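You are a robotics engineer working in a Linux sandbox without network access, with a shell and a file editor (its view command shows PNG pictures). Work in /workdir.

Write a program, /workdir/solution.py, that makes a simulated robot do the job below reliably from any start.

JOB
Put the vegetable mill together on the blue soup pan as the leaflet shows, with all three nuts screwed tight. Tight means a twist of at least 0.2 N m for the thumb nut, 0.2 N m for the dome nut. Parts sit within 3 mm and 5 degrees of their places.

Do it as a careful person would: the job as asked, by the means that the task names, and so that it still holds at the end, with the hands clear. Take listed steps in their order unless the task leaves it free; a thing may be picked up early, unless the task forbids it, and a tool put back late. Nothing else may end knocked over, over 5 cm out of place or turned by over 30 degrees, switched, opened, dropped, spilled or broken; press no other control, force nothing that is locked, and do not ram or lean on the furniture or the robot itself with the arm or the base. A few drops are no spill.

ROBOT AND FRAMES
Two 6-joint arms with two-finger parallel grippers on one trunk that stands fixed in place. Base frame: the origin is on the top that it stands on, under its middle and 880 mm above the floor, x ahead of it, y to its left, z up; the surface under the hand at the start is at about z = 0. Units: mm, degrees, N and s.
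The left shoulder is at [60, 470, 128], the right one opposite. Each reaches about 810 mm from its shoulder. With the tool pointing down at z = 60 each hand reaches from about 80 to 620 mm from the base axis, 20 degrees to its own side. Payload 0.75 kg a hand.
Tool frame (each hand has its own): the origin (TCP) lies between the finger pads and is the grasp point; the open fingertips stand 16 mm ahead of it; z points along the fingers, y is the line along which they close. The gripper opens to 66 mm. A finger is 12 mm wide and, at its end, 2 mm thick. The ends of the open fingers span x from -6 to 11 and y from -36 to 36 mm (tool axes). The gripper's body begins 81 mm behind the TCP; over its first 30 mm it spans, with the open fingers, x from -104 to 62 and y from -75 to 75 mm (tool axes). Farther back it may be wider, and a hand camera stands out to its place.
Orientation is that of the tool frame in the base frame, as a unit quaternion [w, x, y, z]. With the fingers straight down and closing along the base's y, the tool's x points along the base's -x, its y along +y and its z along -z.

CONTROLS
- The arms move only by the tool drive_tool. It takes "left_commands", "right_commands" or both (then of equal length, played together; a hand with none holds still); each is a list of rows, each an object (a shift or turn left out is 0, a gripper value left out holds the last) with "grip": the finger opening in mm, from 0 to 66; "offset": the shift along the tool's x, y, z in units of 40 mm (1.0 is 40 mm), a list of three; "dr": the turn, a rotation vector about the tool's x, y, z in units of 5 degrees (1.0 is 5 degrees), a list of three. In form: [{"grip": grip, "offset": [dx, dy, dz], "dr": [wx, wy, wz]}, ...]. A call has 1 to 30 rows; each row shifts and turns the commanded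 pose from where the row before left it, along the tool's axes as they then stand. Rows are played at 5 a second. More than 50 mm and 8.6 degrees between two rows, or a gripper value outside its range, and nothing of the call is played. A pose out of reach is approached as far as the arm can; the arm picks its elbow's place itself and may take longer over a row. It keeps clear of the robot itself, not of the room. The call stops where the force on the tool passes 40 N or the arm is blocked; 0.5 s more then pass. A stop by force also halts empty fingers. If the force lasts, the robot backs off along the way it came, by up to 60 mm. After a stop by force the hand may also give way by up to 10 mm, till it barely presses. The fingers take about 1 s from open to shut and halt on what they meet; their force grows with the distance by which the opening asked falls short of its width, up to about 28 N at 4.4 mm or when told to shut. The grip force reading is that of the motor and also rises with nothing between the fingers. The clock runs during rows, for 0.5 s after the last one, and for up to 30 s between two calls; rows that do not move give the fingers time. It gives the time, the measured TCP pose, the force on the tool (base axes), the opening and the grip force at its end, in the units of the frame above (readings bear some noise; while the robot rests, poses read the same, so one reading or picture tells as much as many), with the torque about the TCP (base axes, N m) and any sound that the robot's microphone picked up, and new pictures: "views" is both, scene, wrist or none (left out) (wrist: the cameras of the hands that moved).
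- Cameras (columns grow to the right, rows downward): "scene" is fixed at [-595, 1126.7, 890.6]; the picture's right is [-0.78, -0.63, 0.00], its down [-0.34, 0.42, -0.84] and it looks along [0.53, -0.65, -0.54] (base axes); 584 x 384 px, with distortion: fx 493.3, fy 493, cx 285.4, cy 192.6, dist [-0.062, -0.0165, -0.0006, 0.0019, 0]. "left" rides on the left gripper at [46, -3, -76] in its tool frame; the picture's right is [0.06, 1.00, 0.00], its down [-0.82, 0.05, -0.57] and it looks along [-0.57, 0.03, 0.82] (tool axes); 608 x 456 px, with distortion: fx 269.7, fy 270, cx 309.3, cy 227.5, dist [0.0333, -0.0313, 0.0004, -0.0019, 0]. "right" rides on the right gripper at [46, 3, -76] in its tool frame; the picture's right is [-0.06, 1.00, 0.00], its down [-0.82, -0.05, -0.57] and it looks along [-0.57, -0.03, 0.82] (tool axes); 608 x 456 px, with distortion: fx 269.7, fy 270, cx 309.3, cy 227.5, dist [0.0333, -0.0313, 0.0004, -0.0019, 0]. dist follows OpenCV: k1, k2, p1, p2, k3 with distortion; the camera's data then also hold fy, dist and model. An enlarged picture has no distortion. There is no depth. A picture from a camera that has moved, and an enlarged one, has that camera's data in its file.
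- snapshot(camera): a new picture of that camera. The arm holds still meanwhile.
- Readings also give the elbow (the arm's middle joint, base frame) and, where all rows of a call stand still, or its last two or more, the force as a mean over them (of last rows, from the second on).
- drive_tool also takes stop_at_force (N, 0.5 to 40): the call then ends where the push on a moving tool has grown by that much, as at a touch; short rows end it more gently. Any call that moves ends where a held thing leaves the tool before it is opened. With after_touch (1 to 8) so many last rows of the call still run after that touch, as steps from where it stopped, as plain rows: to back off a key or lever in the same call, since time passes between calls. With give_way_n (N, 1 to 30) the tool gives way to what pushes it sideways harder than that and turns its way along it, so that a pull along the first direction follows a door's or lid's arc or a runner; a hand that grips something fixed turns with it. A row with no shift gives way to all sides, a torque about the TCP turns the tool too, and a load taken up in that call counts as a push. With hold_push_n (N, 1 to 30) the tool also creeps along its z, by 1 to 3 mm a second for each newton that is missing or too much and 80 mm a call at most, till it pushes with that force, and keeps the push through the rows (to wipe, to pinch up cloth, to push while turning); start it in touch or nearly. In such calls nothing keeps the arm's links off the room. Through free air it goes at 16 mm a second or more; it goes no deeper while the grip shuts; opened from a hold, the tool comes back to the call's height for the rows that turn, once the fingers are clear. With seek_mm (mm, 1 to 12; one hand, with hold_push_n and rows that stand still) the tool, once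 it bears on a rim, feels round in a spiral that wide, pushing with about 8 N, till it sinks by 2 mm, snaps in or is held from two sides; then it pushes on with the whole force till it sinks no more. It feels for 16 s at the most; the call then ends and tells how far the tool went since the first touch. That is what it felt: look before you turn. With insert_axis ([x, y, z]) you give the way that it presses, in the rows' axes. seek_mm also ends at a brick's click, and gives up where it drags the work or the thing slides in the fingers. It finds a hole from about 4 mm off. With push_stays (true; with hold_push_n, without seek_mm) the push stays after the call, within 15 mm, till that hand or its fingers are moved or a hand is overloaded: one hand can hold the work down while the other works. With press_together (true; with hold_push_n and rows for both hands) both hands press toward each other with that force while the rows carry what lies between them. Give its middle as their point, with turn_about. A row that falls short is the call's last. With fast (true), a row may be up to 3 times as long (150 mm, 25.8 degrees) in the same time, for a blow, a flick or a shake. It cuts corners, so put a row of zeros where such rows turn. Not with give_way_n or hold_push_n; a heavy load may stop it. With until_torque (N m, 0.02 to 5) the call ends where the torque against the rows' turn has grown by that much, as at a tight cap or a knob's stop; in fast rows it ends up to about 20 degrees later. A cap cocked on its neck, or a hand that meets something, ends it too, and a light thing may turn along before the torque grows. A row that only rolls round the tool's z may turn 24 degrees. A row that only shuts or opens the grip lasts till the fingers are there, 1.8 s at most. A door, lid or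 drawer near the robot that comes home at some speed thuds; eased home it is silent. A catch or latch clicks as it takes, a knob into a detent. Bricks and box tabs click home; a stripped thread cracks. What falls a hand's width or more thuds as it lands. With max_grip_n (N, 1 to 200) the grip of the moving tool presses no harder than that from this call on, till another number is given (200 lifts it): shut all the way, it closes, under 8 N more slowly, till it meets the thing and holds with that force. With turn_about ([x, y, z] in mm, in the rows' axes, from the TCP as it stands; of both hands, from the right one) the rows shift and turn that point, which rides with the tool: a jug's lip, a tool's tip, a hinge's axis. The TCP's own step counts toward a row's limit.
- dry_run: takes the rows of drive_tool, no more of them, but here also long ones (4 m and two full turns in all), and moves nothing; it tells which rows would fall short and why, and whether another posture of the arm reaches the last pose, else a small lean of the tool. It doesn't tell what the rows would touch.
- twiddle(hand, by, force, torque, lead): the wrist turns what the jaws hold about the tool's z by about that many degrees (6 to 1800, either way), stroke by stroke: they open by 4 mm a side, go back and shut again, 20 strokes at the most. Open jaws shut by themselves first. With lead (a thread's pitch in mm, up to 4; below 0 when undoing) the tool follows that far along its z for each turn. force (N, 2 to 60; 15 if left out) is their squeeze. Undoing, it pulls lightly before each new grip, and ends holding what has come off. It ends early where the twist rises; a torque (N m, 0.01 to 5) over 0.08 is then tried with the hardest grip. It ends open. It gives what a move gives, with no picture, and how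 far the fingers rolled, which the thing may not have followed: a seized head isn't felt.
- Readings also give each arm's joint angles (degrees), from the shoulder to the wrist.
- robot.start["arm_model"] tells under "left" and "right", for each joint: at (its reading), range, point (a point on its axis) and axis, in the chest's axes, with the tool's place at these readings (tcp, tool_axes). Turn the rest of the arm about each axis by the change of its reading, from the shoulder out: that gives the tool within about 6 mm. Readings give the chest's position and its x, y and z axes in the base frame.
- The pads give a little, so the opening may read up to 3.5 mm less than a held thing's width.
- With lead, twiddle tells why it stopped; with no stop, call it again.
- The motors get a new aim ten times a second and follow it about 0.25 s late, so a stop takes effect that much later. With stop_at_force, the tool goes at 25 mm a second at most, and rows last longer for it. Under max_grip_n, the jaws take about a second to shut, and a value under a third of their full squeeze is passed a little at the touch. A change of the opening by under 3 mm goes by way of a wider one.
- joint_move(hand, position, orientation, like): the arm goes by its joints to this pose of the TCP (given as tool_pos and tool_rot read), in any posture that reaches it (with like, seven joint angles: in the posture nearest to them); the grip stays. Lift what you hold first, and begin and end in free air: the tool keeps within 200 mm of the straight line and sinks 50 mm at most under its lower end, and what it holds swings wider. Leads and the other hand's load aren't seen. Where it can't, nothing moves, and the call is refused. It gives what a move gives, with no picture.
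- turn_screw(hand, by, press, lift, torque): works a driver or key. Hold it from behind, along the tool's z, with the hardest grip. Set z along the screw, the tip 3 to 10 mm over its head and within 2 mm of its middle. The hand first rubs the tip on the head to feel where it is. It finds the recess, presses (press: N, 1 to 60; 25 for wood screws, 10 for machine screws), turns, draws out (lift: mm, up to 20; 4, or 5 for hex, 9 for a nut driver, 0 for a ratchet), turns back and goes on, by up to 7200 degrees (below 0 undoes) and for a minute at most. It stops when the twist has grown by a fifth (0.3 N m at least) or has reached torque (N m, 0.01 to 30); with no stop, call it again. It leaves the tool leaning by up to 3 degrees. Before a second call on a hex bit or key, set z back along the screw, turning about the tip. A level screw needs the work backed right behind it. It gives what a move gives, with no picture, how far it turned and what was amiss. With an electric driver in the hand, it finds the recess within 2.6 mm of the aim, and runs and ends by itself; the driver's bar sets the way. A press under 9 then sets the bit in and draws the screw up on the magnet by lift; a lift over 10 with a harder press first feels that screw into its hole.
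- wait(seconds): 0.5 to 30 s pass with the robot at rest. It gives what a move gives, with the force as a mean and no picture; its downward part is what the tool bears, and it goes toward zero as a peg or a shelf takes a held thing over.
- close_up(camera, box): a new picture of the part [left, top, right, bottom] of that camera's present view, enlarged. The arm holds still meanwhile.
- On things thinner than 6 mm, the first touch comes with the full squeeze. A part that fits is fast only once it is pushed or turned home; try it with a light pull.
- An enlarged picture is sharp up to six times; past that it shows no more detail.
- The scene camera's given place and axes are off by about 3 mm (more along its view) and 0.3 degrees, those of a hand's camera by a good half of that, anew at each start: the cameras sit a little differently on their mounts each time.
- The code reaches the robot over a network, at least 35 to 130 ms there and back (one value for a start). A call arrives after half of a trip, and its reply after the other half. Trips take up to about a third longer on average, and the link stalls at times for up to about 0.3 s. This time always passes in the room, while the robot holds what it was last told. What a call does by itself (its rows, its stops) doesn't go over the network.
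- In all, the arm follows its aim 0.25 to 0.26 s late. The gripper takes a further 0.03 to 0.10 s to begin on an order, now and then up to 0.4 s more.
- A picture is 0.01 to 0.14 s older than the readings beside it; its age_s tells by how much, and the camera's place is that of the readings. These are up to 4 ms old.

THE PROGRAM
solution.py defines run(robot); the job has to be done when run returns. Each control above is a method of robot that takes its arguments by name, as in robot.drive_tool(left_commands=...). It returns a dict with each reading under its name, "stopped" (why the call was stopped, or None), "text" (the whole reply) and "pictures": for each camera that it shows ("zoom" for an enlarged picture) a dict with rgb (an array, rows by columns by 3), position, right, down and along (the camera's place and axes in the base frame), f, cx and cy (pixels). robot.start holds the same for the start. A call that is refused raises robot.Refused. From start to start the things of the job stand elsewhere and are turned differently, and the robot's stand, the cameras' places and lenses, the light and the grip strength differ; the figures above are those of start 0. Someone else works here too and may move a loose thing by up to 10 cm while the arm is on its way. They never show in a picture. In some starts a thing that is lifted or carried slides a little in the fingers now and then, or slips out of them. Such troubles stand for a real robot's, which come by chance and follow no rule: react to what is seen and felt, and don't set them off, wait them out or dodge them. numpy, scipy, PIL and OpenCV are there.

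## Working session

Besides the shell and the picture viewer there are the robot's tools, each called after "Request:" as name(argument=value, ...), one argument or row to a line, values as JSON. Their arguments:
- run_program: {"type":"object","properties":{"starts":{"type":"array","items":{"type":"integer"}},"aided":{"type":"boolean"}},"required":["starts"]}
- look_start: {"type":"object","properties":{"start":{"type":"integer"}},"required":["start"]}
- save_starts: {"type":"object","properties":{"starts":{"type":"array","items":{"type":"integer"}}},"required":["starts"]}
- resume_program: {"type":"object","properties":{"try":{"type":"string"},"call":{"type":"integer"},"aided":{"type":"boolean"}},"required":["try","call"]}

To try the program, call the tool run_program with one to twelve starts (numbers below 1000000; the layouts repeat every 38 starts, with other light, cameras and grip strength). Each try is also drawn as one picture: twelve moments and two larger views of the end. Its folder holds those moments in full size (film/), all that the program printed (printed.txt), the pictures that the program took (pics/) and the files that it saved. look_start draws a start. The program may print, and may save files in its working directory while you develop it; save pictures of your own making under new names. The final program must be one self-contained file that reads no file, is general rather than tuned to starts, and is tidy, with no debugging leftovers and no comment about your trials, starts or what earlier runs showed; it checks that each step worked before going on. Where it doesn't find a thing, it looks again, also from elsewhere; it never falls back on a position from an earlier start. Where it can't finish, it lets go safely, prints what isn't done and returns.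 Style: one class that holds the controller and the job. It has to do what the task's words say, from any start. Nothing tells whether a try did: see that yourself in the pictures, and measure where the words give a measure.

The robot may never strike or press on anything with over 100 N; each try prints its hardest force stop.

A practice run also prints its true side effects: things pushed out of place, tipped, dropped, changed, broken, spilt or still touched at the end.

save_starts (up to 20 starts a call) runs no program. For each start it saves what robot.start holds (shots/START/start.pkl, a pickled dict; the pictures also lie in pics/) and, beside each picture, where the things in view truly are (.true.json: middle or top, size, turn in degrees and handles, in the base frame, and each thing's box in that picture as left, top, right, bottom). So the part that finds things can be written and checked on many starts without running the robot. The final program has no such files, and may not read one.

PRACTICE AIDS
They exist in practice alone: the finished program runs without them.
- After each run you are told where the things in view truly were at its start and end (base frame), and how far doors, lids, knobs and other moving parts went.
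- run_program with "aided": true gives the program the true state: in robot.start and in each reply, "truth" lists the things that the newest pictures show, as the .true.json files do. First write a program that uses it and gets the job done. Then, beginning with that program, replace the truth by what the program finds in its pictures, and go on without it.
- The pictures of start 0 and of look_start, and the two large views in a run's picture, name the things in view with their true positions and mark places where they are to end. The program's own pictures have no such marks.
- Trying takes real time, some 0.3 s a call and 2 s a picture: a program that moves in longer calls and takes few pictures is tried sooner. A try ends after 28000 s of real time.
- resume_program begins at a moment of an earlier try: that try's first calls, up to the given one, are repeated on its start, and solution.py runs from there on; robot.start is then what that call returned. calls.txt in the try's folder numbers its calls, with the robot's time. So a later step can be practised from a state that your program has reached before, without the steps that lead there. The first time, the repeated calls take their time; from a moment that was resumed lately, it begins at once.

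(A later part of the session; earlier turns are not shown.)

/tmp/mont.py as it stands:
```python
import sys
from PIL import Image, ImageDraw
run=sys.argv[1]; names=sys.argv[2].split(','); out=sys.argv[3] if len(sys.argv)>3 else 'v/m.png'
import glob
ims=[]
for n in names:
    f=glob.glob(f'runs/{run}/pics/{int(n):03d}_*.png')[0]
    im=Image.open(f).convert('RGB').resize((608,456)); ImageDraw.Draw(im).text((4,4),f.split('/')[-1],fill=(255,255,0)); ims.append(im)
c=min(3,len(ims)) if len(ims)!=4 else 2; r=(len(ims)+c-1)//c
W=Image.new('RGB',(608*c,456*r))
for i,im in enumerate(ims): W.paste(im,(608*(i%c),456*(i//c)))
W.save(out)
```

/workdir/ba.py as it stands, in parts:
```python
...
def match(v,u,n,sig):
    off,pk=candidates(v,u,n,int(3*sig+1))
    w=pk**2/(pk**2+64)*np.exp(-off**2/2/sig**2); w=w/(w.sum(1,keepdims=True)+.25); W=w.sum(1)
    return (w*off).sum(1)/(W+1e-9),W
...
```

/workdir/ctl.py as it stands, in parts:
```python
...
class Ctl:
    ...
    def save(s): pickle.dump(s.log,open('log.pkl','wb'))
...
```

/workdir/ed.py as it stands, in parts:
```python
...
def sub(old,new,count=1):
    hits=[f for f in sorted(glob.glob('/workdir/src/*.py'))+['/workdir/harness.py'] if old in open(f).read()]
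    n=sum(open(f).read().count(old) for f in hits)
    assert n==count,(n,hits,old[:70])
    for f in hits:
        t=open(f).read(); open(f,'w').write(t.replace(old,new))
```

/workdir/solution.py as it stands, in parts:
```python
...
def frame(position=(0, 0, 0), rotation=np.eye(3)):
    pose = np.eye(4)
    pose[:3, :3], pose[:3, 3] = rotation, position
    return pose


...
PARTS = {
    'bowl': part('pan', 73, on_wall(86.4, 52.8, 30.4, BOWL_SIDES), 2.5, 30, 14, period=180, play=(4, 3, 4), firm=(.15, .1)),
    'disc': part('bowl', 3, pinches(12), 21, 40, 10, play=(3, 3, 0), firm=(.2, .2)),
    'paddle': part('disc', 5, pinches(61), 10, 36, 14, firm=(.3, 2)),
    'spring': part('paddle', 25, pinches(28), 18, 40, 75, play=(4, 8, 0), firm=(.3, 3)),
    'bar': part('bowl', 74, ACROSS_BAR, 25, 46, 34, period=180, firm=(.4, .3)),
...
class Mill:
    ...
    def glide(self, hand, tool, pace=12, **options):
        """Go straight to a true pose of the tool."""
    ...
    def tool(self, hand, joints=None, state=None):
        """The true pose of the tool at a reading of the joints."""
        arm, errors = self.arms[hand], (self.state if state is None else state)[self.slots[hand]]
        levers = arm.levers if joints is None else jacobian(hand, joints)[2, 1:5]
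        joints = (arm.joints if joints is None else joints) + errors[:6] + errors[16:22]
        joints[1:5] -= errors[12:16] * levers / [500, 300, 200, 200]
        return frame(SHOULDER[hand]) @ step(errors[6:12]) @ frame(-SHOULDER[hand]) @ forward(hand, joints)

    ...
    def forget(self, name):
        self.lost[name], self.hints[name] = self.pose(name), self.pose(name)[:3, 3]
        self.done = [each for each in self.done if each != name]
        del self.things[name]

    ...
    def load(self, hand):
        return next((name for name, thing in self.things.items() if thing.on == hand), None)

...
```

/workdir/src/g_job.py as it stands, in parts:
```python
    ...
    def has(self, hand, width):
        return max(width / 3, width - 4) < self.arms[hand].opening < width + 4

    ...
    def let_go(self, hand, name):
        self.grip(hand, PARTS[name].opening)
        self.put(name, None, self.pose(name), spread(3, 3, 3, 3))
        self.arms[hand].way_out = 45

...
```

View /workdir/v/m.png

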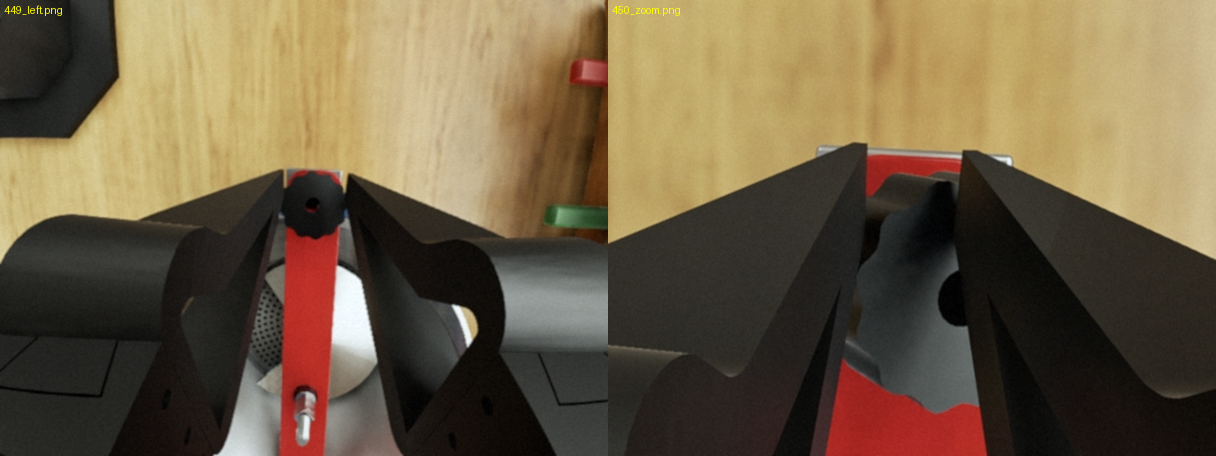

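```bash
cd /workdir && cat ed.py && grep -h "closed" runs/050_*/out.txt runs/049_*/out.txt | awk '{n=$3; v=$NF; if(!(n in lo)||v<lo[n])lo[n]=v; if(v>hi[n])hi[n]=v} END{for(n in lo)print n,lo[n],hi[n]}' && PYTHONPATH=. python3 - <<'E'
from ed import sub
sub("""            self.glide(hand, frame(tool[:3, 3] + (*(.5 * miss), -drop), goal[:3, :3]))
""","""            self.glide(hand, frame(tool[:3, 3] + (*(.5 * miss), -drop), goal[:3, :3]))
            self.check_hold(hand)
""")
sub("""    def pick(self, hand, name, grasp):
""","""    def check_hold(self, hand):
        \"\"\"Let go at once of a part that is slipping out, so that the closing fingers do not flick it away.\"\"\"
        if (name := self.load(hand)) and not self.has(hand, PARTS[name].width):
            self.let_go(hand, name)
            self.forget(name)
            raise RuntimeError(f'the {name} has slipped')

    def pick(self, hand, name, grasp):
""")
sub("np.arange(1.4, 2.3, .2)","np.arange(1, 2.3, .2)")
sub("abs(deg(miss[5])) < 1.5 * tolerance","abs(deg(miss[5])) < 1 + tolerance")
sub("""            price = (4 if distance < 50 else 40) + norm(goal[:3, 3] - pan[:3, 3]) / 20
""","""            drag = norm(goal[:3, 3] - pan[:3, 3])
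            price = 4 + 15 * (distance > 50) + 21 * (drag > 46) + drag / 20
""")
E
python3 build.py final && diff sol_053.py solution.py; python3 /tmp/unused.py; sed -n '/def slide/,/self.expect(hand, name)$/p' src/g_job.py | head -5
```

```text
import glob
def sub(old,new,count=1):
    hits=[f for f in sorted(glob.glob('/workdir/src/*.py'))+['/workdir/harness.py'] if old in open(f).read()]
    n=sum(open(f).read().count(old) for f in hits)
    assert n==count,(n,hits,old[:70])
    for f in hits:
        t=open(f).read(); open(f,'w').write(t.replace(old,new))
pan 3.9 4.5
nut 23.9 26.1
crank 19.5 21.6
dome 23.0 25.1
spring 0.0 18.0
paddle 9.8 10.1
disc 19.5 21.3
bowl 2.1 3.0
bar 24.8 25.2
1567a1568,1574
>     def check_hold(self, hand):
>         """Let go at once of a part that is slipping out, so that the closing fingers do not flick it away."""
>         if (name := self.load(hand)) and not self.has(hand, PARTS[name].width):
>             self.let_go(hand, name)
>             self.forget(name)
>             raise RuntimeError(f'the {name} has slipped')
> 
1597a1605
>             self.check_hold(hand)
1839c1847,1848
<             price = (4 if distance < 50 else 40) + norm(goal[:3, 3] - pan[:3, 3]) / 20
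---
>             drag = norm(goal[:3, 3] - pan[:3, 3])
>             price = 4 + 15 * (distance > 50) + 21 * (drag > 46) + drag / 20
1906c1915
<         for tolerance in np.arange(1.4, 2.3, .2):
---
>         for tolerance in np.arange(1, 2.3, .2):
1909c1918
<             if norm(miss[:2]) < tolerance and abs(deg(miss[5])) < 1.5 * tolerance:
---
>             if norm(miss[:2]) < tolerance and abs(deg(miss[5])) < 1 + tolerance:
unused __init__
    def slide(self, name, goal, by, grasps, width, opening):
        """Shift a thing, gripped by this part of it, to a pose on what bears it, without lifting it."""
        base = self.things[name].on
        _, hand, grasp, _ = self.best_way(by, [(0, self.pose(base) @ goal @ self.pose_in(name, by))], grasps, opening, 10)
        if hand is None:
```

```bash
cd /workdir && python3 -c "import ast;ast.parse(open('solution.py').read())" && cp solution.py sol_055.py && rm -rf src_055 && cp -r src src_055
```

```text
(no output)
```

Request:
run_program(
  starts=[230,232,235,236,239,244,250,254,257,259,262,264],
)

```text
start 230: the program ran to its end; ended at 1206 s after 935 calls; force stops 0; side effects: none; picture: runs/055_start230/film.png
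truly, at the start (base frame, mm): enamel soup pan middle [330.0, 222.0, 43.0], turned -92.0 degrees; mill bowl middle [320.0, 537.0, 47.0], turned -163.0 degrees; sieve disc middle [238.0, 20.0, 18.0], turned 90.0 degrees; mill paddle middle [382.0, 20.0, 62.0], turned 90.0 degrees; mill spring middle [425.0, -138.0, 29.0], turned 90.0 degrees; cross bar middle [310.0, -83.0, 25.0], turned 0.0 degrees; mill crank middle [98.0, 66.0, 25.0], turned 122.0 degrees; thumb nut middle [378.0, -138.0, 17.0], turned 90.0 degrees; thumb nut middle [57.0, -75.0, 8.0], turned 44.0 degrees; dome nut middle [224.0, -134.0, 19.0], turned -43.0 degrees; mill parts board middle [310.0, -38.0, 13.0], turned -90.0 degrees; switch middle [564.0, 242.0, 20.0], turned to -7.0 degrees (shut -7.0, open 7.0); raclette pan middle [594.0, 314.0, 47.0], turned -90.0 degrees; switch middle [502.0, -232.0, 22.0], turned to -7.0 degrees (shut -7.0, open 7.0); reamer middle [620.0, 40.0, 171.0], turned to 0.0 degrees (shut 0.0, open 90.0); raclette grill middle [640.0, 370.0, 59.0], turned -90.0 degrees
truly, at the end (base frame, mm): enamel soup pan middle [330.0, 222.0, 43.0], turned -92.0 degrees; mill bowl middle [374.0, 222.0, 120.0], turned 89.0 degrees; sieve disc middle [331.0, 222.0, 85.0], turned 111.0 degrees; mill paddle middle [330.0, 222.0, 131.0], turned 88.0 degrees; mill spring middle [331.0, 222.0, 126.0], turned -70.0 degrees; cross bar middle [330.0, 222.0, 151.0], turned -91.0 degrees; mill crank middle [331.0, 256.0, 182.0], turned 87.0 degrees; thumb nut middle [328.0, 115.0, 163.0], turned -170.0 degrees; thumb nut middle [332.0, 331.0, 163.0], turned 23.0 degrees; dome nut middle [330.0, 223.0, 180.0], turned 96.0 degrees; vegetable mill leaflet middle [322.0, -409.0, 133.0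], turned -89.0 degrees
truly, parts that move: switch turns from -7 (shut) to 7 (open) degrees: -7 at the start, -7 to -7 on the way, -7 at the end; switch turns from -7 (shut) to 7 (open) degrees: -7 at the start, -7 to -7 on the way, -7 at the end; reamer turns from 0 (shut) to 90 (open) degrees: 0 at the start, 0 to 0 on the way, 0 at the end; lid turns from 0 (shut) to 88 (open) degrees: -0 at the start, -0 to -0 on the way, -0 at the end; arm turns from 80 (shut) to 0 (open) degrees: 79.9 at the start, 79.9 to 79.9 on the way, 79.9 at the end; switch turns from -7 (shut) to 7 (open) degrees: -7 at the start, -7 to -7 on the way, -7 at the end; lever turns from 0 (shut) to 85 (open) degrees: 0.1 at the start, 0.1 to 0.1 on the way, 0.1 at the end; sandwich press switch turns from -7 (shut) to 7 (open) degrees: -7 at the start, -7 to -7 on the way, -7 at the end

start 232: the program ran to its end; ended at 1359 s after 1049 calls; force stops 0; side effects: none; picture: runs/055_start232/film.png
truly, at the start (base frame, mm): enamel soup pan middle [360.0, 270.0, 43.0], turned -90.0 degrees; mill bowl middle [319.0, 554.0, 47.0], turned -102.0 degrees; sieve disc middle [288.0, 70.0, 18.0], turned 90.0 degrees; mill paddle middle [432.0, 70.0, 62.0], turned 90.0 degrees; mill spring middle [475.0, -88.0, 29.0], turned 90.0 degrees; cross bar middle [360.0, -33.0, 25.0], turned 0.0 degrees; mill crank middle [135.0, -12.0, 25.0], turned 98.0 degrees; thumb nut middle [291.0, -93.0, 17.0], turned -126.0 degrees; thumb nut middle [243.0, -100.0, 17.0], turned 79.0 degrees; dome nut middle [336.0, -88.0, 19.0], turned 90.0 degrees; mill parts board middle [360.0, 12.0, 13.0], turned -90.0 degrees; switch middle [552.0, -182.0, 22.0], turned to -7.0 degrees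 (shut -7.0, open 7.0); vegetable mill leaflet middle [367.0, -354.0, 133.0], turned -91.0 degrees; lid middle [669.0, -170.0, 120.0], turned to -0.0 degrees (shut 0.0, open 88.0); reamer middle [670.0, 90.0, 171.0], turned to 0.0 degrees (shut 0.0, open 90.0); citrus press middle [641.0, 90.0, 108.0], turned -90.0 degrees
truly, at the end (base frame, mm): enamel soup pan middle [360.0, 269.0, 43.0], turned -90.0 degrees; mill bowl middle [317.0, 271.0, 120.0], turned -90.0 degrees; sieve disc middle [360.0, 271.0, 85.0], turned 129.0 degrees; mill paddle middle [361.0, 270.0, 131.0], turned -90.0 degrees; mill spring middle [361.0, 269.0, 126.0], turned -96.0 degrees; cross bar middle [361.0, 270.0, 151.0], turned -90.0 degrees; mill crank middle [362.0, 236.0, 182.0], turned -89.0 degrees; thumb nut middle [361.0, 379.0, 163.0], turned -99.0 degrees; thumb nut middle [360.0, 163.0, 163.0], turned 13.0 degrees; dome nut middle [361.0, 269.0, 180.0], turned -168.0 degrees; vegetable mill leaflet middle [367.0, -354.0, 133.0], turned -91.0 degrees
truly, parts that move: switch turns from -7 (shut) to 7 (open) degrees: -7 at the start, -7 to -7 on the way, -7 at the end; lid turns from 0 (shut) to 88 (open) degrees: -0 at the start, -0 to -0 on the way, -0 at the end; reamer turns from 0 (shut) to 90 (open) degrees: 0 at the start, 0 to 0 on the way, 0 at the end; third upper bench drawer from the left slides from 0 (shut) to 405 (open) mm: 0 at the start, 0 to 0 on the way, 0 at the end; second upper bench drawer from the left slides from 0 (shut) to 405 (open) mm: 0 at the start, 0 to 0 on the way, 0 at the end; sandwich press switch turns from -7 (shut) to 7 (open) degrees: -7 at the start, -7 to -7 on the way, -7 at the end; lever turns from 0 (shut) to 85 (open) degrees: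 0.1 at the start, 0.1 to 0.1 on the way, 0.1 at the end; second lower bench drawer from the left slides from 0 (shut) to 405 (open) mm: 0 at the start, 0 to 0 on the way, 0 at the end

start 235: the program ran to its end; ended at 1458 s after 1117 calls; force stops 0; side effects: none; picture: runs/055_start235/film.png
truly, at the start (base frame, mm): enamel soup pan middle [360.0, 170.0, 43.0], turned -90.0 degrees; mill bowl middle [354.0, 468.0, 47.0], turned 169.0 degrees; sieve disc middle [288.0, -30.0, 18.0], turned 90.0 degrees; mill paddle middle [432.0, -30.0, 62.0], turned 90.0 degrees; mill spring middle [475.0, -188.0, 29.0], turned 90.0 degrees; cross bar middle [360.0, -133.0, 25.0], turned 0.0 degrees; mill crank middle [64.0, -94.0, 25.0], turned 80.0 degrees; thumb nut middle [428.0, -188.0, 17.0], turned 90.0 degrees; thumb nut middle [355.0, -183.0, 17.0], turned -152.0 degrees; dome nut middle [231.0, -190.0, 19.0], turned -162.0 degrees; mill parts board middle [360.0, -88.0, 13.0], turned -90.0 degrees; switch middle [614.0, 192.0, 20.0], turned to -7.0 degrees (shut -7.0, open 7.0); vegetable mill leaflet middle [331.0, -454.0, 133.0], turned -93.0 degrees; switch middle [552.0, -282.0, 22.0], turned to -7.0 degrees (shut -7.0, open 7.0); reamer middle [670.0, -10.0, 171.0], turned to 0.0 degrees (shut 0.0, open 90.0); lid middle [669.0, -270.0, 120.0], turned to -0.0 degrees (shut 0.0, open 88.0)
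truly, at the end (base frame, mm): enamel soup pan middle [360.0, 169.0, 43.0], turned -89.0 degrees; mill bowl middle [403.0, 169.0, 120.0], turned 91.0 degrees; sieve disc middle [360.0, 169.0, 85.0], turned 112.0 degrees; mill paddle middle [360.0, 170.0, 131.0], turned 90.0 degrees; mill spring middle [360.0, 169.0, 126.0], turned 98.0 degrees; cross bar middle [360.0, 169.0, 151.0], turned 91.0 degrees; mill crank middle [359.0, 204.0, 183.0], turned 90.0 degrees; thumb nut middle [358.0, 277.0, 163.0], turned -111.0 degrees; thumb nut middle [361.0, 61.0, 163.0], turned -73.0 degrees; dome nut middle [360.0, 171.0, 180.0], turned 14.0 degrees; vegetable mill leaflet middle [331.0, -454.0, 133.0], turned -93.0 degrees; fourth upper bench drawer from the left middle [163.0, -451.0, -126.0], slid to 0.0 (shut 0.0, open 405.0)
truly, parts that move: switch turns from -7 (shut) to 7 (open) degrees: -7 at the start, -7 to -7 on the way, -7 at the end; switch turns from -7 (shut) to 7 (open) degrees: -7 at the start, -7 to -7 on the way, -7 at the end; reamer turns from 0 (shut) to 90 (open) degrees: 0 at the start, 0 to 0 on the way, 0 at the end; lid turns from 0 (shut) to 88 (open) degrees: -0 at the start, -0 to -0 on the way, -0 at the end; switch turns from -7 (shut) to 7 (open) degrees: -7 at the start, -7 to -7 on the way, -7 at the end; arm turns from 80 (shut) to 0 (open) degrees: 79.9 at the start, 79.9 to 79.9 on the way, 79.9 at the end; third upper bench drawer from the left slides from 0 (shut) to 405 (open) mm: 0 at the start, 0 to 0 on the way, 0 at the end; fourth upper bench drawer from the left slides from 0 (shut) to 405 (open) mm: 0 at the start, 0 to 0 on the way, 0 at the end
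Setback: the bar has moved.
Setback: stopped in row 1 (left hand): the held thing left the tool; the commanded pose is now the measured one.
Setback: the bar is not where it was.
Setback: the bar does not go home.
Setback: the crank does not go home.
Setback: the crank does not go home.

start 236: the program ran to its end; ended at 1201 s after 915 calls; force stops 0; side effects: none; picture: runs/055_start236/film.png
truly, at the start (base frame, mm): enamel soup pan middle [360.0, 270.0, 43.0], turned -90.0 degrees; mill bowl middle [390.0, 558.0, 47.0], turned 175.0 degrees; sieve disc middle [288.0, 70.0, 18.0], turned 90.0 degrees; mill paddle middle [432.0, 70.0, 62.0], turned 90.0 degrees; mill spring middle [475.0, -88.0, 29.0], turned 90.0 degrees; cross bar middle [360.0, -33.0, 25.0], turned 0.0 degrees; mill crank middle [106.0, -74.0, 25.0], turned -70.0 degrees; thumb nut middle [428.0, -88.0, 17.0], turned 90.0 degrees; thumb nut middle [380.0, -88.0, 17.0], turned 90.0 degrees; dome nut middle [236.0, 229.0, 10.0], turned 1.0 degrees; mill parts board middle [360.0, 12.0, 13.0], turned -90.0 degrees; vegetable mill leaflet middle [367.0, -362.0, 133.0], turned -98.0 degrees; switch middle [552.0, -182.0, 22.0], turned to -7.0 degrees (shut -7.0, open 7.0); lid middle [669.0, -170.0, 120.0], turned to -0.0 degrees (shut 0.0, open 88.0); switch middle [614.0, 292.0, 20.0], turned to -7.0 degrees (shut -7.0, open 7.0); reamer middle [670.0, 90.0, 171.0], turned to 0.0 degrees (shut 0.0, open 90.0)
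truly, at the end (base frame, mm): enamel soup pan middle [359.0, 270.0, 43.0], turned -90.0 degrees; mill bowl middle [404.0, 270.0, 120.0], turned 89.0 degrees; sieve disc middle [361.0, 270.0, 85.0], turned 127.0 degrees; mill paddle middle [360.0, 271.0, 131.0], turned 90.0 degrees; mill spring middle [360.0, 271.0, 126.0], turned 83.0 degrees; cross bar middle [359.0, 271.0, 151.0], turned -90.0 degrees; mill crank middle [358.0, 305.0, 182.0], turned 91.0 degrees; thumb nut middle [359.0, 163.0, 163.0], turned 109.0 degrees; thumb nut middle [361.0, 379.0, 163.0], turned -42.0 degrees; dome nut middle [359.0, 272.0, 180.0], turned 155.0 degrees; vegetable mill leaflet middle [367.0, -362.0, 133.0], turned -98.0 degrees
truly, parts that move: switch turns from -7 (shut) to 7 (open) degrees: -7 at the start, -7 to -7 on the way, -7 at the end; lid turns from 0 (shut) to 88 (open) degrees: -0 at the start, -0 to -0 on the way, -0 at the end; switch turns from -7 (shut) to 7 (open) degrees: -7 at the start, -7 to -7 on the way, -7 at the end; reamer turns from 0 (shut) to 90 (open) degrees: 0 at the start, 0 to 0 on the way, 0 at the end; switch turns from -7 (shut) to 7 (open) degrees: -7 at the start, -7 to -7 on the way, -7 at the end; arm turns from 80 (shut) to 0 (open) degrees: 79.9 at the start, 79.9 to 79.9 on the way, 79.9 at the end; third upper bench drawer from the left slides from 0 (shut) to 405 (open) mm: 0 at the start, 0 to 0 on the way, 0 at the end; sandwich press switch turns from -7 (shut) to 7 (open) degrees: -7 at the start, -7 to -7 on the way, -7 at the end
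Setback: the paddle has moved.
Setback: the nut 1 does not go home.

start 239: the program ran to its end; ended at 1338 s after 966 calls; force stops 0; side effects: none; picture: runs/055_start239/film.png
truly, at the start (base frame, mm): enamel soup pan middle [360.0, 220.0, 43.0], turned -90.0 degrees; mill bowl middle [348.0, 504.0, 47.0], turned -177.0 degrees; sieve disc middle [288.0, 20.0, 18.0], turned 90.0 degrees; mill paddle middle [432.0, 20.0, 62.0], turned 90.0 degrees; mill spring middle [475.0, -138.0, 29.0], turned 90.0 degrees; cross bar middle [360.0, -83.0, 25.0], turned 0.0 degrees; mill crank middle [267.0, -138.0, 34.0], turned -180.0 degrees; thumb nut middle [170.0, -53.0, 8.0], turned 157.0 degrees; dome nut middle [193.0, 59.0, 10.0], turned -100.0 degrees; mill parts board middle [360.0, -38.0, 13.0], turned -90.0 degrees; vegetable mill leaflet middle [364.0, -396.0, 133.0], turned -86.0 degrees; switch middle [552.0, -232.0, 22.0], turned to -7.0 degrees (shut -7.0, open 7.0); reamer middle [670.0, 40.0, 171.0], turned to 0.0 degrees (shut 0.0, open 90.0); lid middle [669.0, -220.0, 120.0], turned to -0.0 degrees (shut 0.0, open 88.0); switch middle [614.0, 242.0, 20.0], turned to -7.0 degrees (shut -7.0, open 7.0); citrus press middle [641.0, 40.0, 108.0], turned -90.0 degrees
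truly, at the end (base frame, mm): enamel soup pan middle [360.0, 220.0, 43.0], turned -90.0 degrees; mill bowl middle [404.0, 220.0, 120.0], turned 89.0 degrees; sieve disc middle [361.0, 221.0, 85.0], turned 117.0 degrees; mill paddle middle [360.0, 221.0, 131.0], turned 90.0 degrees; mill spring middle [360.0, 222.0, 126.0], turned 127.0 degrees; cross bar middle [361.0, 221.0, 151.0], turned -90.0 degrees; mill crank middle [360.0, 255.0, 183.0], turned 90.0 degrees; thumb nut middle [359.0, 113.0, 163.0], turned 108.0 degrees; thumb nut middle [362.0, 329.0, 163.0], turned -52.0 degrees; dome nut middle [360.0, 222.0, 180.0], turned 148.0 degrees; vegetable mill leaflet middle [364.0, -396.0, 133.0], turned -86.0 degrees; fourth upper bench drawer from the left middle [163.0, -401.0, -126.0], slid to 0.0 (shut 0.0, open 405.0)
truly, parts that move: switch turns from -7 (shut) to 7 (open) degrees: -7 at the start, -7 to -7 on the way, -7 at the end; reamer turns from 0 (shut) to 90 (open) degrees: 0 at the start, 0 to 0 on the way, 0 at the end; lid turns from 0 (shut) to 88 (open) degrees: -0 at the start, -0 to -0 on the way, -0 at the end; switch turns from -7 (shut) to 7 (open) degrees: -7 at the start, -7 to -7 on the way, -7 at the end; switch turns from -7 (shut) to 7 (open) degrees: -7 at the start, -7 to -7 on the way, -7 at the end; arm turns from 80 (shut) to 0 (open) degrees: 79.9 at the start, 79.9 to 79.9 on the way, 79.9 at the end; fourth upper bench drawer from the left slides from 0 (shut) to 405 (open) mm: 0 at the start, 0 to 0 on the way, 0 at the end; second upper bench drawer from the left slides from 0 (shut) to 405 (open) mm: 0 at the start, 0 to 0 on the way, 0 at the end
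Setback: the dome is not where it was.

start 244: the program ran to its end; ended at 1178 s after 922 calls; force stops 0; side effects: none; picture: runs/055_start244/film.png
truly, at the start (base frame, mm): enamel soup pan middle [209.0, 238.0, 43.0], turned -155.0 degrees; mill bowl middle [355.0, 539.0, 47.0], turned -78.0 degrees; sieve disc middle [288.0, 20.0, 18.0], turned 90.0 degrees; mill paddle middle [432.0, 20.0, 62.0], turned 90.0 degrees; mill spring middle [475.0, -138.0, 29.0], turned 90.0 degrees; cross bar middle [360.0, -83.0, 25.0], turned 0.0 degrees; mill crank middle [127.0, -96.0, 25.0], turned 169.0 degrees; thumb nut middle [428.0, -138.0, 17.0], turned 90.0 degrees; thumb nut middle [253.0, -149.0, 17.0], turned 162.0 degrees; dome nut middle [125.0, 27.0, 10.0], turned -116.0 degrees; mill parts board middle [360.0, -38.0, 13.0], turned -90.0 degrees; vegetable mill leaflet middle [322.0, -403.0, 133.0], turned -87.0 degrees; switch middle [614.0, 242.0, 20.0], turned to -7.0 degrees (shut -7.0, open 7.0); reamer middle [670.0, 40.0, 171.0], turned to 0.0 degrees (shut 0.0, open 90.0); switch middle [552.0, -232.0, 22.0], turned to -7.0 degrees (shut -7.0, open 7.0); third upper bench drawer from the left middle [163.0, 33.0, -126.0], slid to 0.0 (shut 0.0, open 405.0)
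truly, at the end (base frame, mm): enamel soup pan middle [210.0, 238.0, 43.0], turned -156.0 degrees; mill bowl middle [192.0, 278.0, 120.0], turned -156.0 degrees; sieve disc middle [210.0, 239.0, 85.0], turned 105.0 degrees; mill paddle middle [210.0, 238.0, 131.0], turned -157.0 degrees; mill spring middle [209.0, 238.0, 126.0], turned -45.0 degrees; cross bar middle [210.0, 239.0, 151.0], turned -156.0 degrees; mill crank middle [179.0, 224.0, 182.0], turned -155.0 degrees; thumb nut middle [308.0, 282.0, 163.0], turned 87.0 degrees; thumb nut middle [111.0, 194.0, 163.0], turned 99.0 degrees; dome nut middle [209.0, 238.0, 180.0], turned 69.0 degrees; vegetable mill leaflet middle [322.0, -403.0, 133.0], turned -87.0 degrees; fourth upper bench drawer from the left middle [163.0, -401.0, -126.0], slid to 0.0 (shut 0.0, open 405.0)
truly, parts that move: switch turns from -7 (shut) to 7 (open) degrees: -7 at the start, -7 to -7 on the way, -7 at the end; reamer turns from 0 (shut) to 90 (open) degrees: 0 at the start, 0 to 0 on the way, 0 at the end; switch turns from -7 (shut) to 7 (open) degrees: -7 at the start, -7 to -7 on the way, -7 at the end; third upper bench drawer from the left slides from 0 (shut) to 405 (open) mm: 0 at the start, 0 to 0 on the way, 0 at the end; arm turns from 80 (shut) to 0 (open) degrees: 79.9 at the start, 79.9 to 79.9 on the way, 79.9 at the end; switch turns from -7 (shut) to 7 (open) degrees: -7 at the start, -7 to -7 on the way, -7 at the end; lid turns from 0 (shut) to 88 (open) degrees: -0 at the start, -0 to -0 on the way, -0 at the end; fourth upper bench drawer from the left slides from 0 (shut) to 405 (open) mm: 0 at the start, 0 to 0 on the way, 0 at the end

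start 250: the program ran to its end; ended at 1242 s after 948 calls; force stops 0; side effects: none; picture: runs/055_start250/film.png
truly, at the start (base frame, mm): enamel soup pan middle [285.0, 240.0, 43.0], turned 29.0 degrees; mill bowl middle [353.0, 567.0, 47.0], turned -107.0 degrees; sieve disc middle [288.0, 20.0, 18.0], turned 90.0 degrees; mill paddle middle [432.0, 20.0, 62.0], turned 90.0 degrees; mill spring middle [475.0, -138.0, 29.0], turned 90.0 degrees; cross bar middle [360.0, -83.0, 25.0], turned 0.0 degrees; mill crank middle [121.0, -70.0, 25.0], turned -165.0 degrees; thumb nut middle [401.0, -141.0, 17.0], turned -51.0 degrees; thumb nut middle [351.0, -125.0, 17.0], turned -11.0 degrees; dome nut middle [303.0, -137.0, 19.0], turned 30.0 degrees; mill parts board middle [360.0, -38.0, 13.0], turned -90.0 degrees; vegetable mill leaflet middle [336.0, -403.0, 133.0], turned -98.0 degrees; switch middle [552.0, -232.0, 22.0], turned to -7.0 degrees (shut -7.0, open 7.0); lid middle [669.0, -220.0, 120.0], turned to -0.0 degrees (shut 0.0, open 88.0); reamer middle [670.0, 40.0, 171.0], turned to 0.0 degrees (shut 0.0, open 90.0); switch middle [614.0, 242.0, 20.0], turned to -7.0 degrees (shut -7.0, open 7.0)
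truly, at the end (base frame, mm): enamel soup pan middle [284.0, 240.0, 43.0], turned 29.0 degrees; mill bowl middle [264.0, 278.0, 120.0], turned -151.0 degrees; sieve disc middle [285.0, 241.0, 85.0], turned 103.0 degrees; mill paddle middle [285.0, 239.0, 131.0], turned -153.0 degrees; cross bar middle [285.0, 239.0, 151.0], turned -151.0 degrees; mill crank middle [255.0, 222.0, 182.0], turned -152.0 degrees; thumb nut middle [380.0, 291.0, 163.0], turned -101.0 degrees; thumb nut middle [190.0, 188.0, 163.0], turned -177.0 degrees; dome nut middle [284.0, 238.0, 180.0], turned -144.0 degrees; vegetable mill leaflet middle [336.0, -403.0, 133.0], turned -98.0 degrees; fourth upper bench drawer from the left middle [163.0, -401.0, -126.0], slid to 0.0 (shut 0.0, open 405.0)
truly, parts that move: switch turns from -7 (shut) to 7 (open) degrees: -7 at the start, -7 to -7 on the way, -7 at the end; lid turns from 0 (shut) to 88 (open) degrees: -0 at the start, -0 to -0 on the way, -0 at the end; reamer turns from 0 (shut) to 90 (open) degrees: 0 at the start, 0 to 0 on the way, 0 at the end; switch turns from -7 (shut) to 7 (open) degrees: -7 at the start, -7 to -7 on the way, -7 at the end; switch turns from -7 (shut) to 7 (open) degrees: -7 at the start, -7 to -7 on the way, -7 at the end; arm turns from 80 (shut) to 0 (open) degrees: 79.9 at the start, 79.9 to 79.9 on the way, 79.9 at the end; sandwich press switch turns from -7 (shut) to 7 (open) degrees: -7 at the start, -7 to -7 on the way, -7 at the end; lid turns from 0 (shut) to 88 (open) degrees: -0 at the start, -0 to -0 on the way, -0 at the end
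Setback: the nut 2 does not go home.

start 254: the program ran to its end; ended at 1816 s after 1142 calls; force stops 0; side effects: none; picture: runs/055_start254/film.png
truly, at the start (base frame, mm): enamel soup pan middle [310.0, 170.0, 43.0], turned -90.0 degrees; mill bowl middle [322.0, 459.0, 47.0], turned -178.0 degrees; sieve disc middle [238.0, -30.0, 18.0], turned 90.0 degrees; mill paddle middle [382.0, -30.0, 62.0], turned 90.0 degrees; mill spring middle [425.0, -188.0, 29.0], turned 90.0 degrees; cross bar middle [310.0, -133.0, 25.0], turned 0.0 degrees; mill crank middle [224.0, -171.0, 34.0], turned -1.0 degrees; thumb nut middle [308.0, -195.0, 17.0], turned 63.0 degrees; thumb nut middle [82.0, -111.0, 8.0], turned 39.0 degrees; dome nut middle [186.0, 116.0, 10.0], turned -156.0 degrees; switch middle [502.0, -282.0, 22.0], turned to -7.0 degrees (shut -7.0, open 7.0); vegetable mill leaflet middle [314.0, -458.0, 133.0], turned -97.0 degrees; mill parts board middle [310.0, -88.0, 13.0], turned -90.0 degrees; reamer middle [620.0, -10.0, 171.0], turned to 0.0 degrees (shut 0.0, open 90.0); lid middle [619.0, -270.0, 120.0], turned to -0.0 degrees (shut 0.0, open 88.0); citrus press middle [591.0, -10.0, 108.0], turned -90.0 degrees
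truly, at the end (base frame, mm): enamel soup pan middle [310.0, 172.0, 43.0], turned -89.0 degrees; mill bowl middle [353.0, 171.0, 120.0], turned 88.0 degrees; sieve disc middle [309.0, 174.0, 85.0], turned 126.0 degrees; mill paddle middle [308.0, 174.0, 131.0], turned -105.0 degrees; mill spring middle [308.0, 175.0, 126.0], turned -123.0 degrees; cross bar middle [309.0, 173.0, 151.0], turned 88.0 degrees; mill crank middle [224.0, -170.0, 34.0], turned -1.0 degrees; thumb nut middle [241.0, 81.0, 13.0], turned -10.0 degrees; thumb nut middle [314.0, 281.0, 163.0], turned 48.0 degrees; dome nut middle [186.0, 116.0, 10.0], turned -156.0 degrees; vegetable mill leaflet middle [314.0, -458.0, 133.0], turned -97.0 degrees; lever middle [362.0, 770.0, 189.0], turned to 0.1 degrees (shut 0.0, open 85.0); switch middle [502.0, -282.0, 22.0], turned to -7.0 degrees (shut -7.0, open 7.0)
truly, parts that move: switch turns from -7 (shut) to 7 (open) degrees: -7 at the start, -7 to -7 on the way, -7 at the end; reamer turns from 0 (shut) to 90 (open) degrees: 0 at the start, 0 to 0 on the way, 0 at the end; lid turns from 0 (shut) to 88 (open) degrees: -0 at the start, -0 to -0 on the way, -0 at the end; arm turns from 80 (shut) to 0 (open) degrees: 79.9 at the start, 79.9 to 79.9 on the way, 79.9 at the end; lever turns from 0 (shut) to 85 (open) degrees: 0.1 at the start, 0.1 to 0.1 on the way, 0.1 at the end; sandwich press switch turns from -7 (shut) to 7 (open) degrees: -7 at the start, -7 to -7 on the way, -7 at the end; second upper bench drawer from the left slides from 0 (shut) to 405 (open) mm: 0 at the start, 0 to 0 on the way, 0 at the end; third upper bench drawer from the left slides from 0 (shut) to 405 (open) mm: 0 at the start, 0 to 0 on the way, 0 at the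 end
Setback: the spring has moved.
Setback: the spring has moved.
Setback: the bar has moved.
Setback: the nut 2 is not where it was.
Setback: the nut 2 was not found.
Setback: the nut 2 was not found.
Setback: the nut 2 was not found.
Setback: the nut 2 was not found.
Setback: the nut 2 was not found.
Setback: the nut 2 was not found.
Setback: the nut 2 was not found.
Setback: the nut 2 was not found.
Setback: the nut 2 was not found.
Setback: the nut 2 was not found.
Not done: screw thumb nut 2 tight; put the crank in place; screw the dome nut tight; turn the crank along the bar; centre the bowl.

start 257: the program ran to its end; ended at 1283 s after 1006 calls; force stops 0; side effects: none; picture: runs/055_start257/film.png
truly, at the start (base frame, mm): enamel soup pan middle [291.0, 174.0, 43.0], turned -1.0 degrees; mill bowl middle [301.0, 457.0, 47.0], turned -14.0 degrees; sieve disc middle [233.0, -41.0, 18.0], turned -179.0 degrees; mill paddle middle [382.0, -30.0, 62.0], turned 90.0 degrees; mill spring middle [425.0, -188.0, 29.0], turned 90.0 degrees; cross bar middle [310.0, -133.0, 25.0], turned 0.0 degrees; mill crank middle [217.0, -188.0, 34.0], turned -180.0 degrees; thumb nut middle [378.0, -188.0, 17.0], turned 90.0 degrees; thumb nut middle [330.0, -188.0, 17.0], turned 90.0 degrees; dome nut middle [10.0, -112.0, 10.0], turned 18.0 degrees; mill parts board middle [310.0, -88.0, 13.0], turned -90.0 degrees; reamer middle [620.0, -10.0, 171.0], turned to 0.0 degrees (shut 0.0, open 90.0); vegetable mill leaflet middle [289.0, -455.0, 133.0], turned -96.0 degrees; switch middle [502.0, -282.0, 22.0], turned to -7.0 degrees (shut -7.0, open 7.0); switch middle [564.0, 192.0, 20.0], turned to -7.0 degrees (shut -7.0, open 7.0);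 citrus press middle [591.0, -10.0, 108.0], turned -90.0 degrees
truly, at the end (base frame, mm): enamel soup pan middle [290.0, 174.0, 43.0], turned -1.0 degrees; mill bowl middle [291.0, 217.0, 120.0], turned 179.0 degrees; sieve disc middle [290.0, 174.0, 85.0], turned -154.0 degrees; mill paddle middle [290.0, 174.0, 131.0], turned 178.0 degrees; mill spring middle [289.0, 174.0, 126.0], turned 139.0 degrees; cross bar middle [290.0, 173.0, 151.0], turned 179.0 degrees; mill crank middle [255.0, 172.0, 182.0], turned -178.0 degrees; thumb nut middle [399.0, 172.0, 163.0], turned 108.0 degrees; thumb nut middle [183.0, 175.0, 163.0], turned 106.0 degrees; dome nut middle [288.0, 173.0, 180.0], turned -169.0 degrees; vegetable mill leaflet middle [289.0, -455.0, 133.0], turned -96.0 degrees; lever middle [361.0, 770.0, 189.0], turned to 0.1 degrees (shut 0.0, open 85.0)
truly, parts that move: reamer turns from 0 (shut) to 90 (open) degrees: 0 at the start, 0 to 0 on the way, 0 at the end; switch turns from -7 (shut) to 7 (open) degrees: -7 at the start, -7 to -7 on the way, -7 at the end; switch turns from -7 (shut) to 7 (open) degrees: -7 at the start, -7 to -7 on the way, -7 at the end; switch turns from -7 (shut) to 7 (open) degrees: -7 at the start, -7 to -7 on the way, -7 at the end; lid turns from 0 (shut) to 88 (open) degrees: -0 at the start, -0 to -0 on the way, -0 at the end; arm turns from 80 (shut) to 0 (open) degrees: 79.9 at the start, 79.9 to 79.9 on the way, 79.9 at the end; lever turns from 0 (shut) to 85 (open) degrees: 0.1 at the start, 0.1 to 0.1 on the way, 0.1 at the end; sandwich press switch turns from -7 (shut) to 7 (open) degrees: -7 at the start, -7 to -7 on the way, -7 at the end
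Setback: the dome has moved.

start 259: the program ran to its end; ended at 1237 s after 941 calls; force stops 0; side effects: none; picture: runs/055_start259/film.png
truly, at the start (base frame, mm): enamel soup pan middle [360.0, 220.0, 43.0], turned -90.0 degrees; mill bowl middle [376.0, 493.0, 47.0], turned 89.0 degrees; sieve disc middle [288.0, 20.0, 18.0], turned 90.0 degrees; mill paddle middle [432.0, 20.0, 62.0], turned 90.0 degrees; mill spring middle [475.0, -138.0, 29.0], turned 90.0 degrees; cross bar middle [360.0, -83.0, 25.0], turned 0.0 degrees; mill crank middle [180.0, 153.0, 25.0], turned 31.0 degrees; thumb nut middle [271.0, -135.0, 17.0], turned -109.0 degrees; thumb nut middle [380.0, -138.0, 17.0], turned 90.0 degrees; dome nut middle [88.0, -9.0, 10.0], turned -133.0 degrees; mill parts board middle [360.0, -38.0, 13.0], turned -90.0 degrees; switch middle [552.0, -232.0, 22.0], turned to -7.0 degrees (shut -7.0, open 7.0); reamer middle [670.0, 40.0, 171.0], turned to 0.0 degrees (shut 0.0, open 90.0); lid middle [669.0, -220.0, 120.0], turned to -0.0 degrees (shut 0.0, open 88.0); vegetable mill leaflet middle [330.0, -408.0, 133.0], turned -100.0 degrees; citrus press middle [641.0, 40.0, 108.0], turned -90.0 degrees
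truly, at the end (base frame, mm): enamel soup pan middle [359.0, 220.0, 43.0], turned -90.0 degrees; mill bowl middle [404.0, 220.0, 120.0], turned 90.0 degrees; sieve disc middle [360.0, 220.0, 85.0], turned 118.0 degrees; mill paddle middle [361.0, 220.0, 131.0], turned 89.0 degrees; mill spring middle [361.0, 220.0, 126.0], turned 54.0 degrees; cross bar middle [361.0, 220.0, 151.0], turned -90.0 degrees; mill crank middle [360.0, 254.0, 183.0], turned 91.0 degrees; thumb nut middle [360.0, 112.0, 163.0], turned -146.0 degrees; thumb nut middle [361.0, 328.0, 163.0], turned 76.0 degrees; dome nut middle [361.0, 221.0, 180.0], turned -115.0 degrees; vegetable mill leaflet middle [330.0, -408.0, 133.0], turned -100.0 degrees
truly, parts that move: switch turns from -7 (shut) to 7 (open) degrees: -7 at the start, -7 to -7 on the way, -7 at the end; reamer turns from 0 (shut) to 90 (open) degrees: 0 at the start, 0 to 0 on the way, 0 at the end; lid turns from 0 (shut) to 88 (open) degrees: -0 at the start, -0 to -0 on the way, -0 at the end; switch turns from -7 (shut) to 7 (open) degrees: -7 at the start, -7 to -7 on the way, -7 at the end; switch turns from -7 (shut) to 7 (open) degrees: -7 at the start, -7 to -7 on the way, -7 at the end; sandwich press switch turns from -7 (shut) to 7 (open) degrees: -7 at the start, -7 to -7 on the way, -7 at the end; lever turns from 0 (shut) to 85 (open) degrees: 0.1 at the start, 0.1 to 0.1 on the way, 0.1 at the end; lid turns from 0 (shut) to 88 (open) degrees: -0 at the start, -0 to -0 on the way, -0 at the end

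start 262: the program ran to its end; ended at 1335 s after 993 calls; force stops 0; side effects: none; picture: runs/055_start262/film.png
truly, at the start (base frame, mm): enamel soup pan middle [360.0, 170.0, 43.0], turned -90.0 degrees; mill bowl middle [351.0, 454.0, 47.0], turned 178.0 degrees; sieve disc middle [288.0, -30.0, 18.0], turned 90.0 degrees; mill paddle middle [432.0, -30.0, 62.0], turned 90.0 degrees; mill spring middle [475.0, -188.0, 29.0], turned 90.0 degrees; cross bar middle [360.0, -133.0, 25.0], turned 0.0 degrees; mill crank middle [267.0, -188.0, 34.0], turned -180.0 degrees; thumb nut middle [428.0, -188.0, 17.0], turned 90.0 degrees; thumb nut middle [189.0, -107.0, 8.0], turned 40.0 degrees; dome nut middle [174.0, 51.0, 10.0], turned 121.0 degrees; mill parts board middle [360.0, -88.0, 13.0], turned -90.0 degrees; vegetable mill leaflet middle [331.0, -445.0, 133.0], turned -89.0 degrees; switch middle [552.0, -282.0, 22.0], turned to -7.0 degrees (shut -7.0, open 7.0); switch middle [614.0, 192.0, 20.0], turned to -7.0 degrees (shut -7.0, open 7.0); reamer middle [670.0, -10.0, 171.0], turned to 0.0 degrees (shut 0.0, open 90.0); lid middle [669.0, -270.0, 120.0], turned to -0.0 degrees (shut 0.0, open 88.0)
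truly, at the end (base frame, mm): enamel soup pan middle [360.0, 173.0, 43.0], turned -91.0 degrees; mill bowl middle [404.0, 172.0, 120.0], turned 89.0 degrees; sieve disc middle [360.0, 173.0, 85.0], turned 109.0 degrees; mill paddle middle [359.0, 173.0, 131.0], turned 89.0 degrees; mill spring middle [359.0, 173.0, 126.0], turned -143.0 degrees; cross bar middle [360.0, 173.0, 151.0], turned 89.0 degrees; mill crank middle [359.0, 207.0, 183.0], turned 89.0 degrees; thumb nut middle [361.0, 280.0, 163.0], turned 3.0 degrees; thumb nut middle [359.0, 64.0, 163.0], turned 12.0 degrees; dome nut middle [359.0, 174.0, 180.0], turned 177.0 degrees; vegetable mill leaflet middle [331.0, -445.0, 133.0], turned -89.0 degrees
truly, parts that move: switch turns from -7 (shut) to 7 (open) degrees: -7 at the start, -7 to -7 on the way, -7 at the end; switch turns from -7 (shut) to 7 (open) degrees: -7 at the start, -7 to -7 on the way, -7 at the end; reamer turns from 0 (shut) to 90 (open) degrees: 0 at the start, 0 to 0 on the way, 0 at the end; lid turns from 0 (shut) to 88 (open) degrees: -0 at the start, -0 to -0 on the way, -0 at the end; switch turns from -7 (shut) to 7 (open) degrees: -7 at the start, -7 to -7 on the way, -7 at the end; arm turns from 80 (shut) to 0 (open) degrees: 79.9 at the start, 79.9 to 79.9 on the way, 79.9 at the end; sandwich press switch turns from -7 (shut) to 7 (open) degrees: -7 at the start, -7 to -7 on the way, -7 at the end; lever turns from 0 (shut) to 85 (open) degrees: 0.1 at the start, 0.1 to 0.1 on the way, 0.1 at the end
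Setback: the nut 2 does not go home.

start 264: the program ran to its end; ended at 1248 s after 973 calls; force stops 0; side effects: none; picture: runs/055_start264/film.png
truly, at the start (base frame, mm): enamel soup pan middle [388.0, 234.0, 43.0], turned 177.0 degrees; mill bowl middle [299.0, 510.0, 47.0], turned -170.0 degrees; sieve disc middle [288.0, 20.0, 18.0], turned 90.0 degrees; mill paddle middle [432.0, 20.0, 62.0], turned 90.0 degrees; mill spring middle [475.0, -138.0, 29.0], turned 90.0 degrees; cross bar middle [360.0, -83.0, 25.0], turned 0.0 degrees; mill crank middle [267.0, -138.0, 34.0], turned -180.0 degrees; thumb nut middle [98.0, 11.0, 8.0], turned 36.0 degrees; thumb nut middle [380.0, -138.0, 17.0], turned 90.0 degrees; dome nut middle [184.0, 121.0, 10.0], turned -50.0 degrees; mill parts board middle [360.0, -38.0, 13.0], turned -90.0 degrees; vegetable mill leaflet middle [329.0, -400.0, 133.0], turned -90.0 degrees; switch middle [552.0, -232.0, 22.0], turned to -7.0 degrees (shut -7.0, open 7.0); lid middle [669.0, -220.0, 120.0], turned to -0.0 degrees (shut 0.0, open 88.0); switch middle [614.0, 242.0, 20.0], turned to -7.0 degrees (shut -7.0, open 7.0); reamer middle [670.0, 40.0, 171.0], turned to 0.0 degrees (shut 0.0, open 90.0)
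truly, at the end (base frame, mm): enamel soup pan middle [388.0, 234.0, 43.0], turned 177.0 degrees; mill bowl middle [390.0, 278.0, 120.0], turned 177.0 degrees; sieve disc middle [387.0, 235.0, 85.0], turned 123.0 degrees; mill paddle middle [387.0, 234.0, 131.0], turned 177.0 degrees; mill spring middle [387.0, 234.0, 126.0], turned 37.0 degrees; cross bar middle [387.0, 234.0, 151.0], turned -3.0 degrees; mill crank middle [353.0, 235.0, 183.0], turned 178.0 degrees; thumb nut middle [279.0, 240.0, 163.0], turned -27.0 degrees; thumb nut middle [495.0, 228.0, 163.0], turned 104.0 degrees; dome nut middle [386.0, 234.0, 180.0], turned -134.0 degrees; vegetable mill leaflet middle [329.0, -400.0, 133.0], turned -90.0 degrees
truly, parts that move: switch turns from -7 (shut) to 7 (open) degrees: -7 at the start, -7 to -7 on the way, -7 at the end; lid turns from 0 (shut) to 88 (open) degrees: -0 at the start, -0 to -0 on the way, -0 at the end; switch turns from -7 (shut) to 7 (open) degrees: -7 at the start, -7 to -7 on the way, -7 at the end; reamer turns from 0 (shut) to 90 (open) degrees: 0 at the start, 0 to 0 on the way, 0 at the end; switch turns from -7 (shut) to 7 (open) degrees: -7 at the start, -7 to -7 on the way, -7 at the end; arm turns from 80 (shut) to 0 (open) degrees: 79.9 at the start, 79.9 to 79.9 on the way, 79.9 at the end; lever turns from 0 (shut) to 85 (open) degrees: 0.1 at the start, 0.1 to 0.1 on the way, 0.1 at the end; sandwich press switch turns from -7 (shut) to 7 (open) degrees: -7 at the start, -7 to -7 on the way, -7 at the end
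```

```bash
cd /workdir; python3 - <<'E'
import glob,re
run='055_start254'
L=[l.split() for l in open(f'runs/{run}/calls.txt')]
pics=sorted((int(re.match(r'(\d+)',f.split('/')[-1]).group(1)),f.split('/')[-1]) for f in glob.glob(f'runs/{run}/pics/*.png'))[3:]
pc=[(int(l[0]),l[1]) for l in L if l[3] in('snapshot','close_up')]
jm=[int(l[0]) for l in L if l[3]=='joint_move']; print(jm)
for (c,t),(n,f) in zip(pc,pics):
    if jm[-1]-5<c<jm[-1]+130: print(c,t,f,end='; ')
E
ls runs/055_start250/pics | grep png | sort -n | tail -6 | tr '\n' ' '
```

```text
[468]
465 541.9 512_left.png; 472 558.5 520_right.png; 473 558.9 521_zoom.png; 475 560.5 523_right.png; 476 560.9 524_zoom.png; 478 562.2 526_right.png; 479 562.5 527_zoom.png; 486 568.7 534_right.png; 489 580.2 537_right.png; 493 583.8 542_right.png; 494 584.6 543_zoom.png; 507 594.2 556_right.png; 511 599.4 560_right.png; 512 600.2 561_zoom.png; 516 610.4 565_left.png; 519 615.0 569_left.png; 520 615.4 570_zoom.png; 523 621.8 573_left.png; 524 622.0 574_zoom.png; 528 634.8 578_left.png; 529 635.5 579_zoom.png; 533 649.8 584_left.png; 534 650.1 585_zoom.png; 535 650.3 586_zoom.png; 539 661.3 590_right.png; 540 661.7 591_zoom.png; 544 671.7 595_right.png; 545 672.1 596_zoom.png; 548 675.8 599_right.png; 549 676.1 600_zoom.png; 553 687.6 605_left.png; 554 687.9 606_zoom.png; 557 693.6 609_left.png; 558 693.9 610_zoom.png; 562 704.1 614_left.png; 563 704.4 615_zoom.png; 567 715.5 619_right.png; 568 715.7 620_zoom.png; 572 728.3 625_right.png; 573 728.6 626_zoom.png; 578 743.6 631_left.png; 579 743.9 632_zoom.png; 582 749.2 635_left.png; 585 754.3 638_left.png; 586 754.6 639_zoom.png; 590 764.5 644_left.png; 591 764.7 645_zoom.png; 595 773.9 649_right.png; 596 774.3 650_zoom.png; 997_left.png 998_zoom.png 1001_left.png 1002_zoom.png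 1005_left.png 1006_zoom.png 
```

```bash
cd /workdir && python3 /tmp/mont.py 055_start254 534,537,542,543,556,560,561,570,574 v/m.png && python3 -c "
from PIL import Image
Image.open('v/m.png').resize((1520,1140)).save('v/m.png')"; sed -n '486,516p' runs/055_start254/calls.txt | awk '{printf "%s:%s:%s ",$1,$2,substr($4,1,4)}'; python3 /tmp/mont.py 055_start250 998,1002,1006 v/m2.png;  python3 -c "
from PIL import Image
Image.open('v/m2.png').resize((1200,300)).save('v/m2.png')"
```

```text
486:568.7:snap 487:575.7:driv 488:580.2:driv 489:580.2:snap 490:582.3:driv 491:583.0:driv 492:583.8:driv 493:583.8:snap 494:584.6:clos 495:585.7:driv 496:586.4:driv 497:587.1:driv 498:587.9:driv 499:588.7:driv 500:589.5:driv 501:590.2:driv 502:591.2:driv 503:591.9:driv 504:592.6:driv 505:593.4:driv 506:594.1:driv 507:594.2:snap 508:597.1:driv 509:598.0:driv 510:599.4:driv 511:599.4:snap 512:600.2:clos 513:603.0:driv 514:606.5:driv 515:610.3:driv 516:610.4:snap 
```

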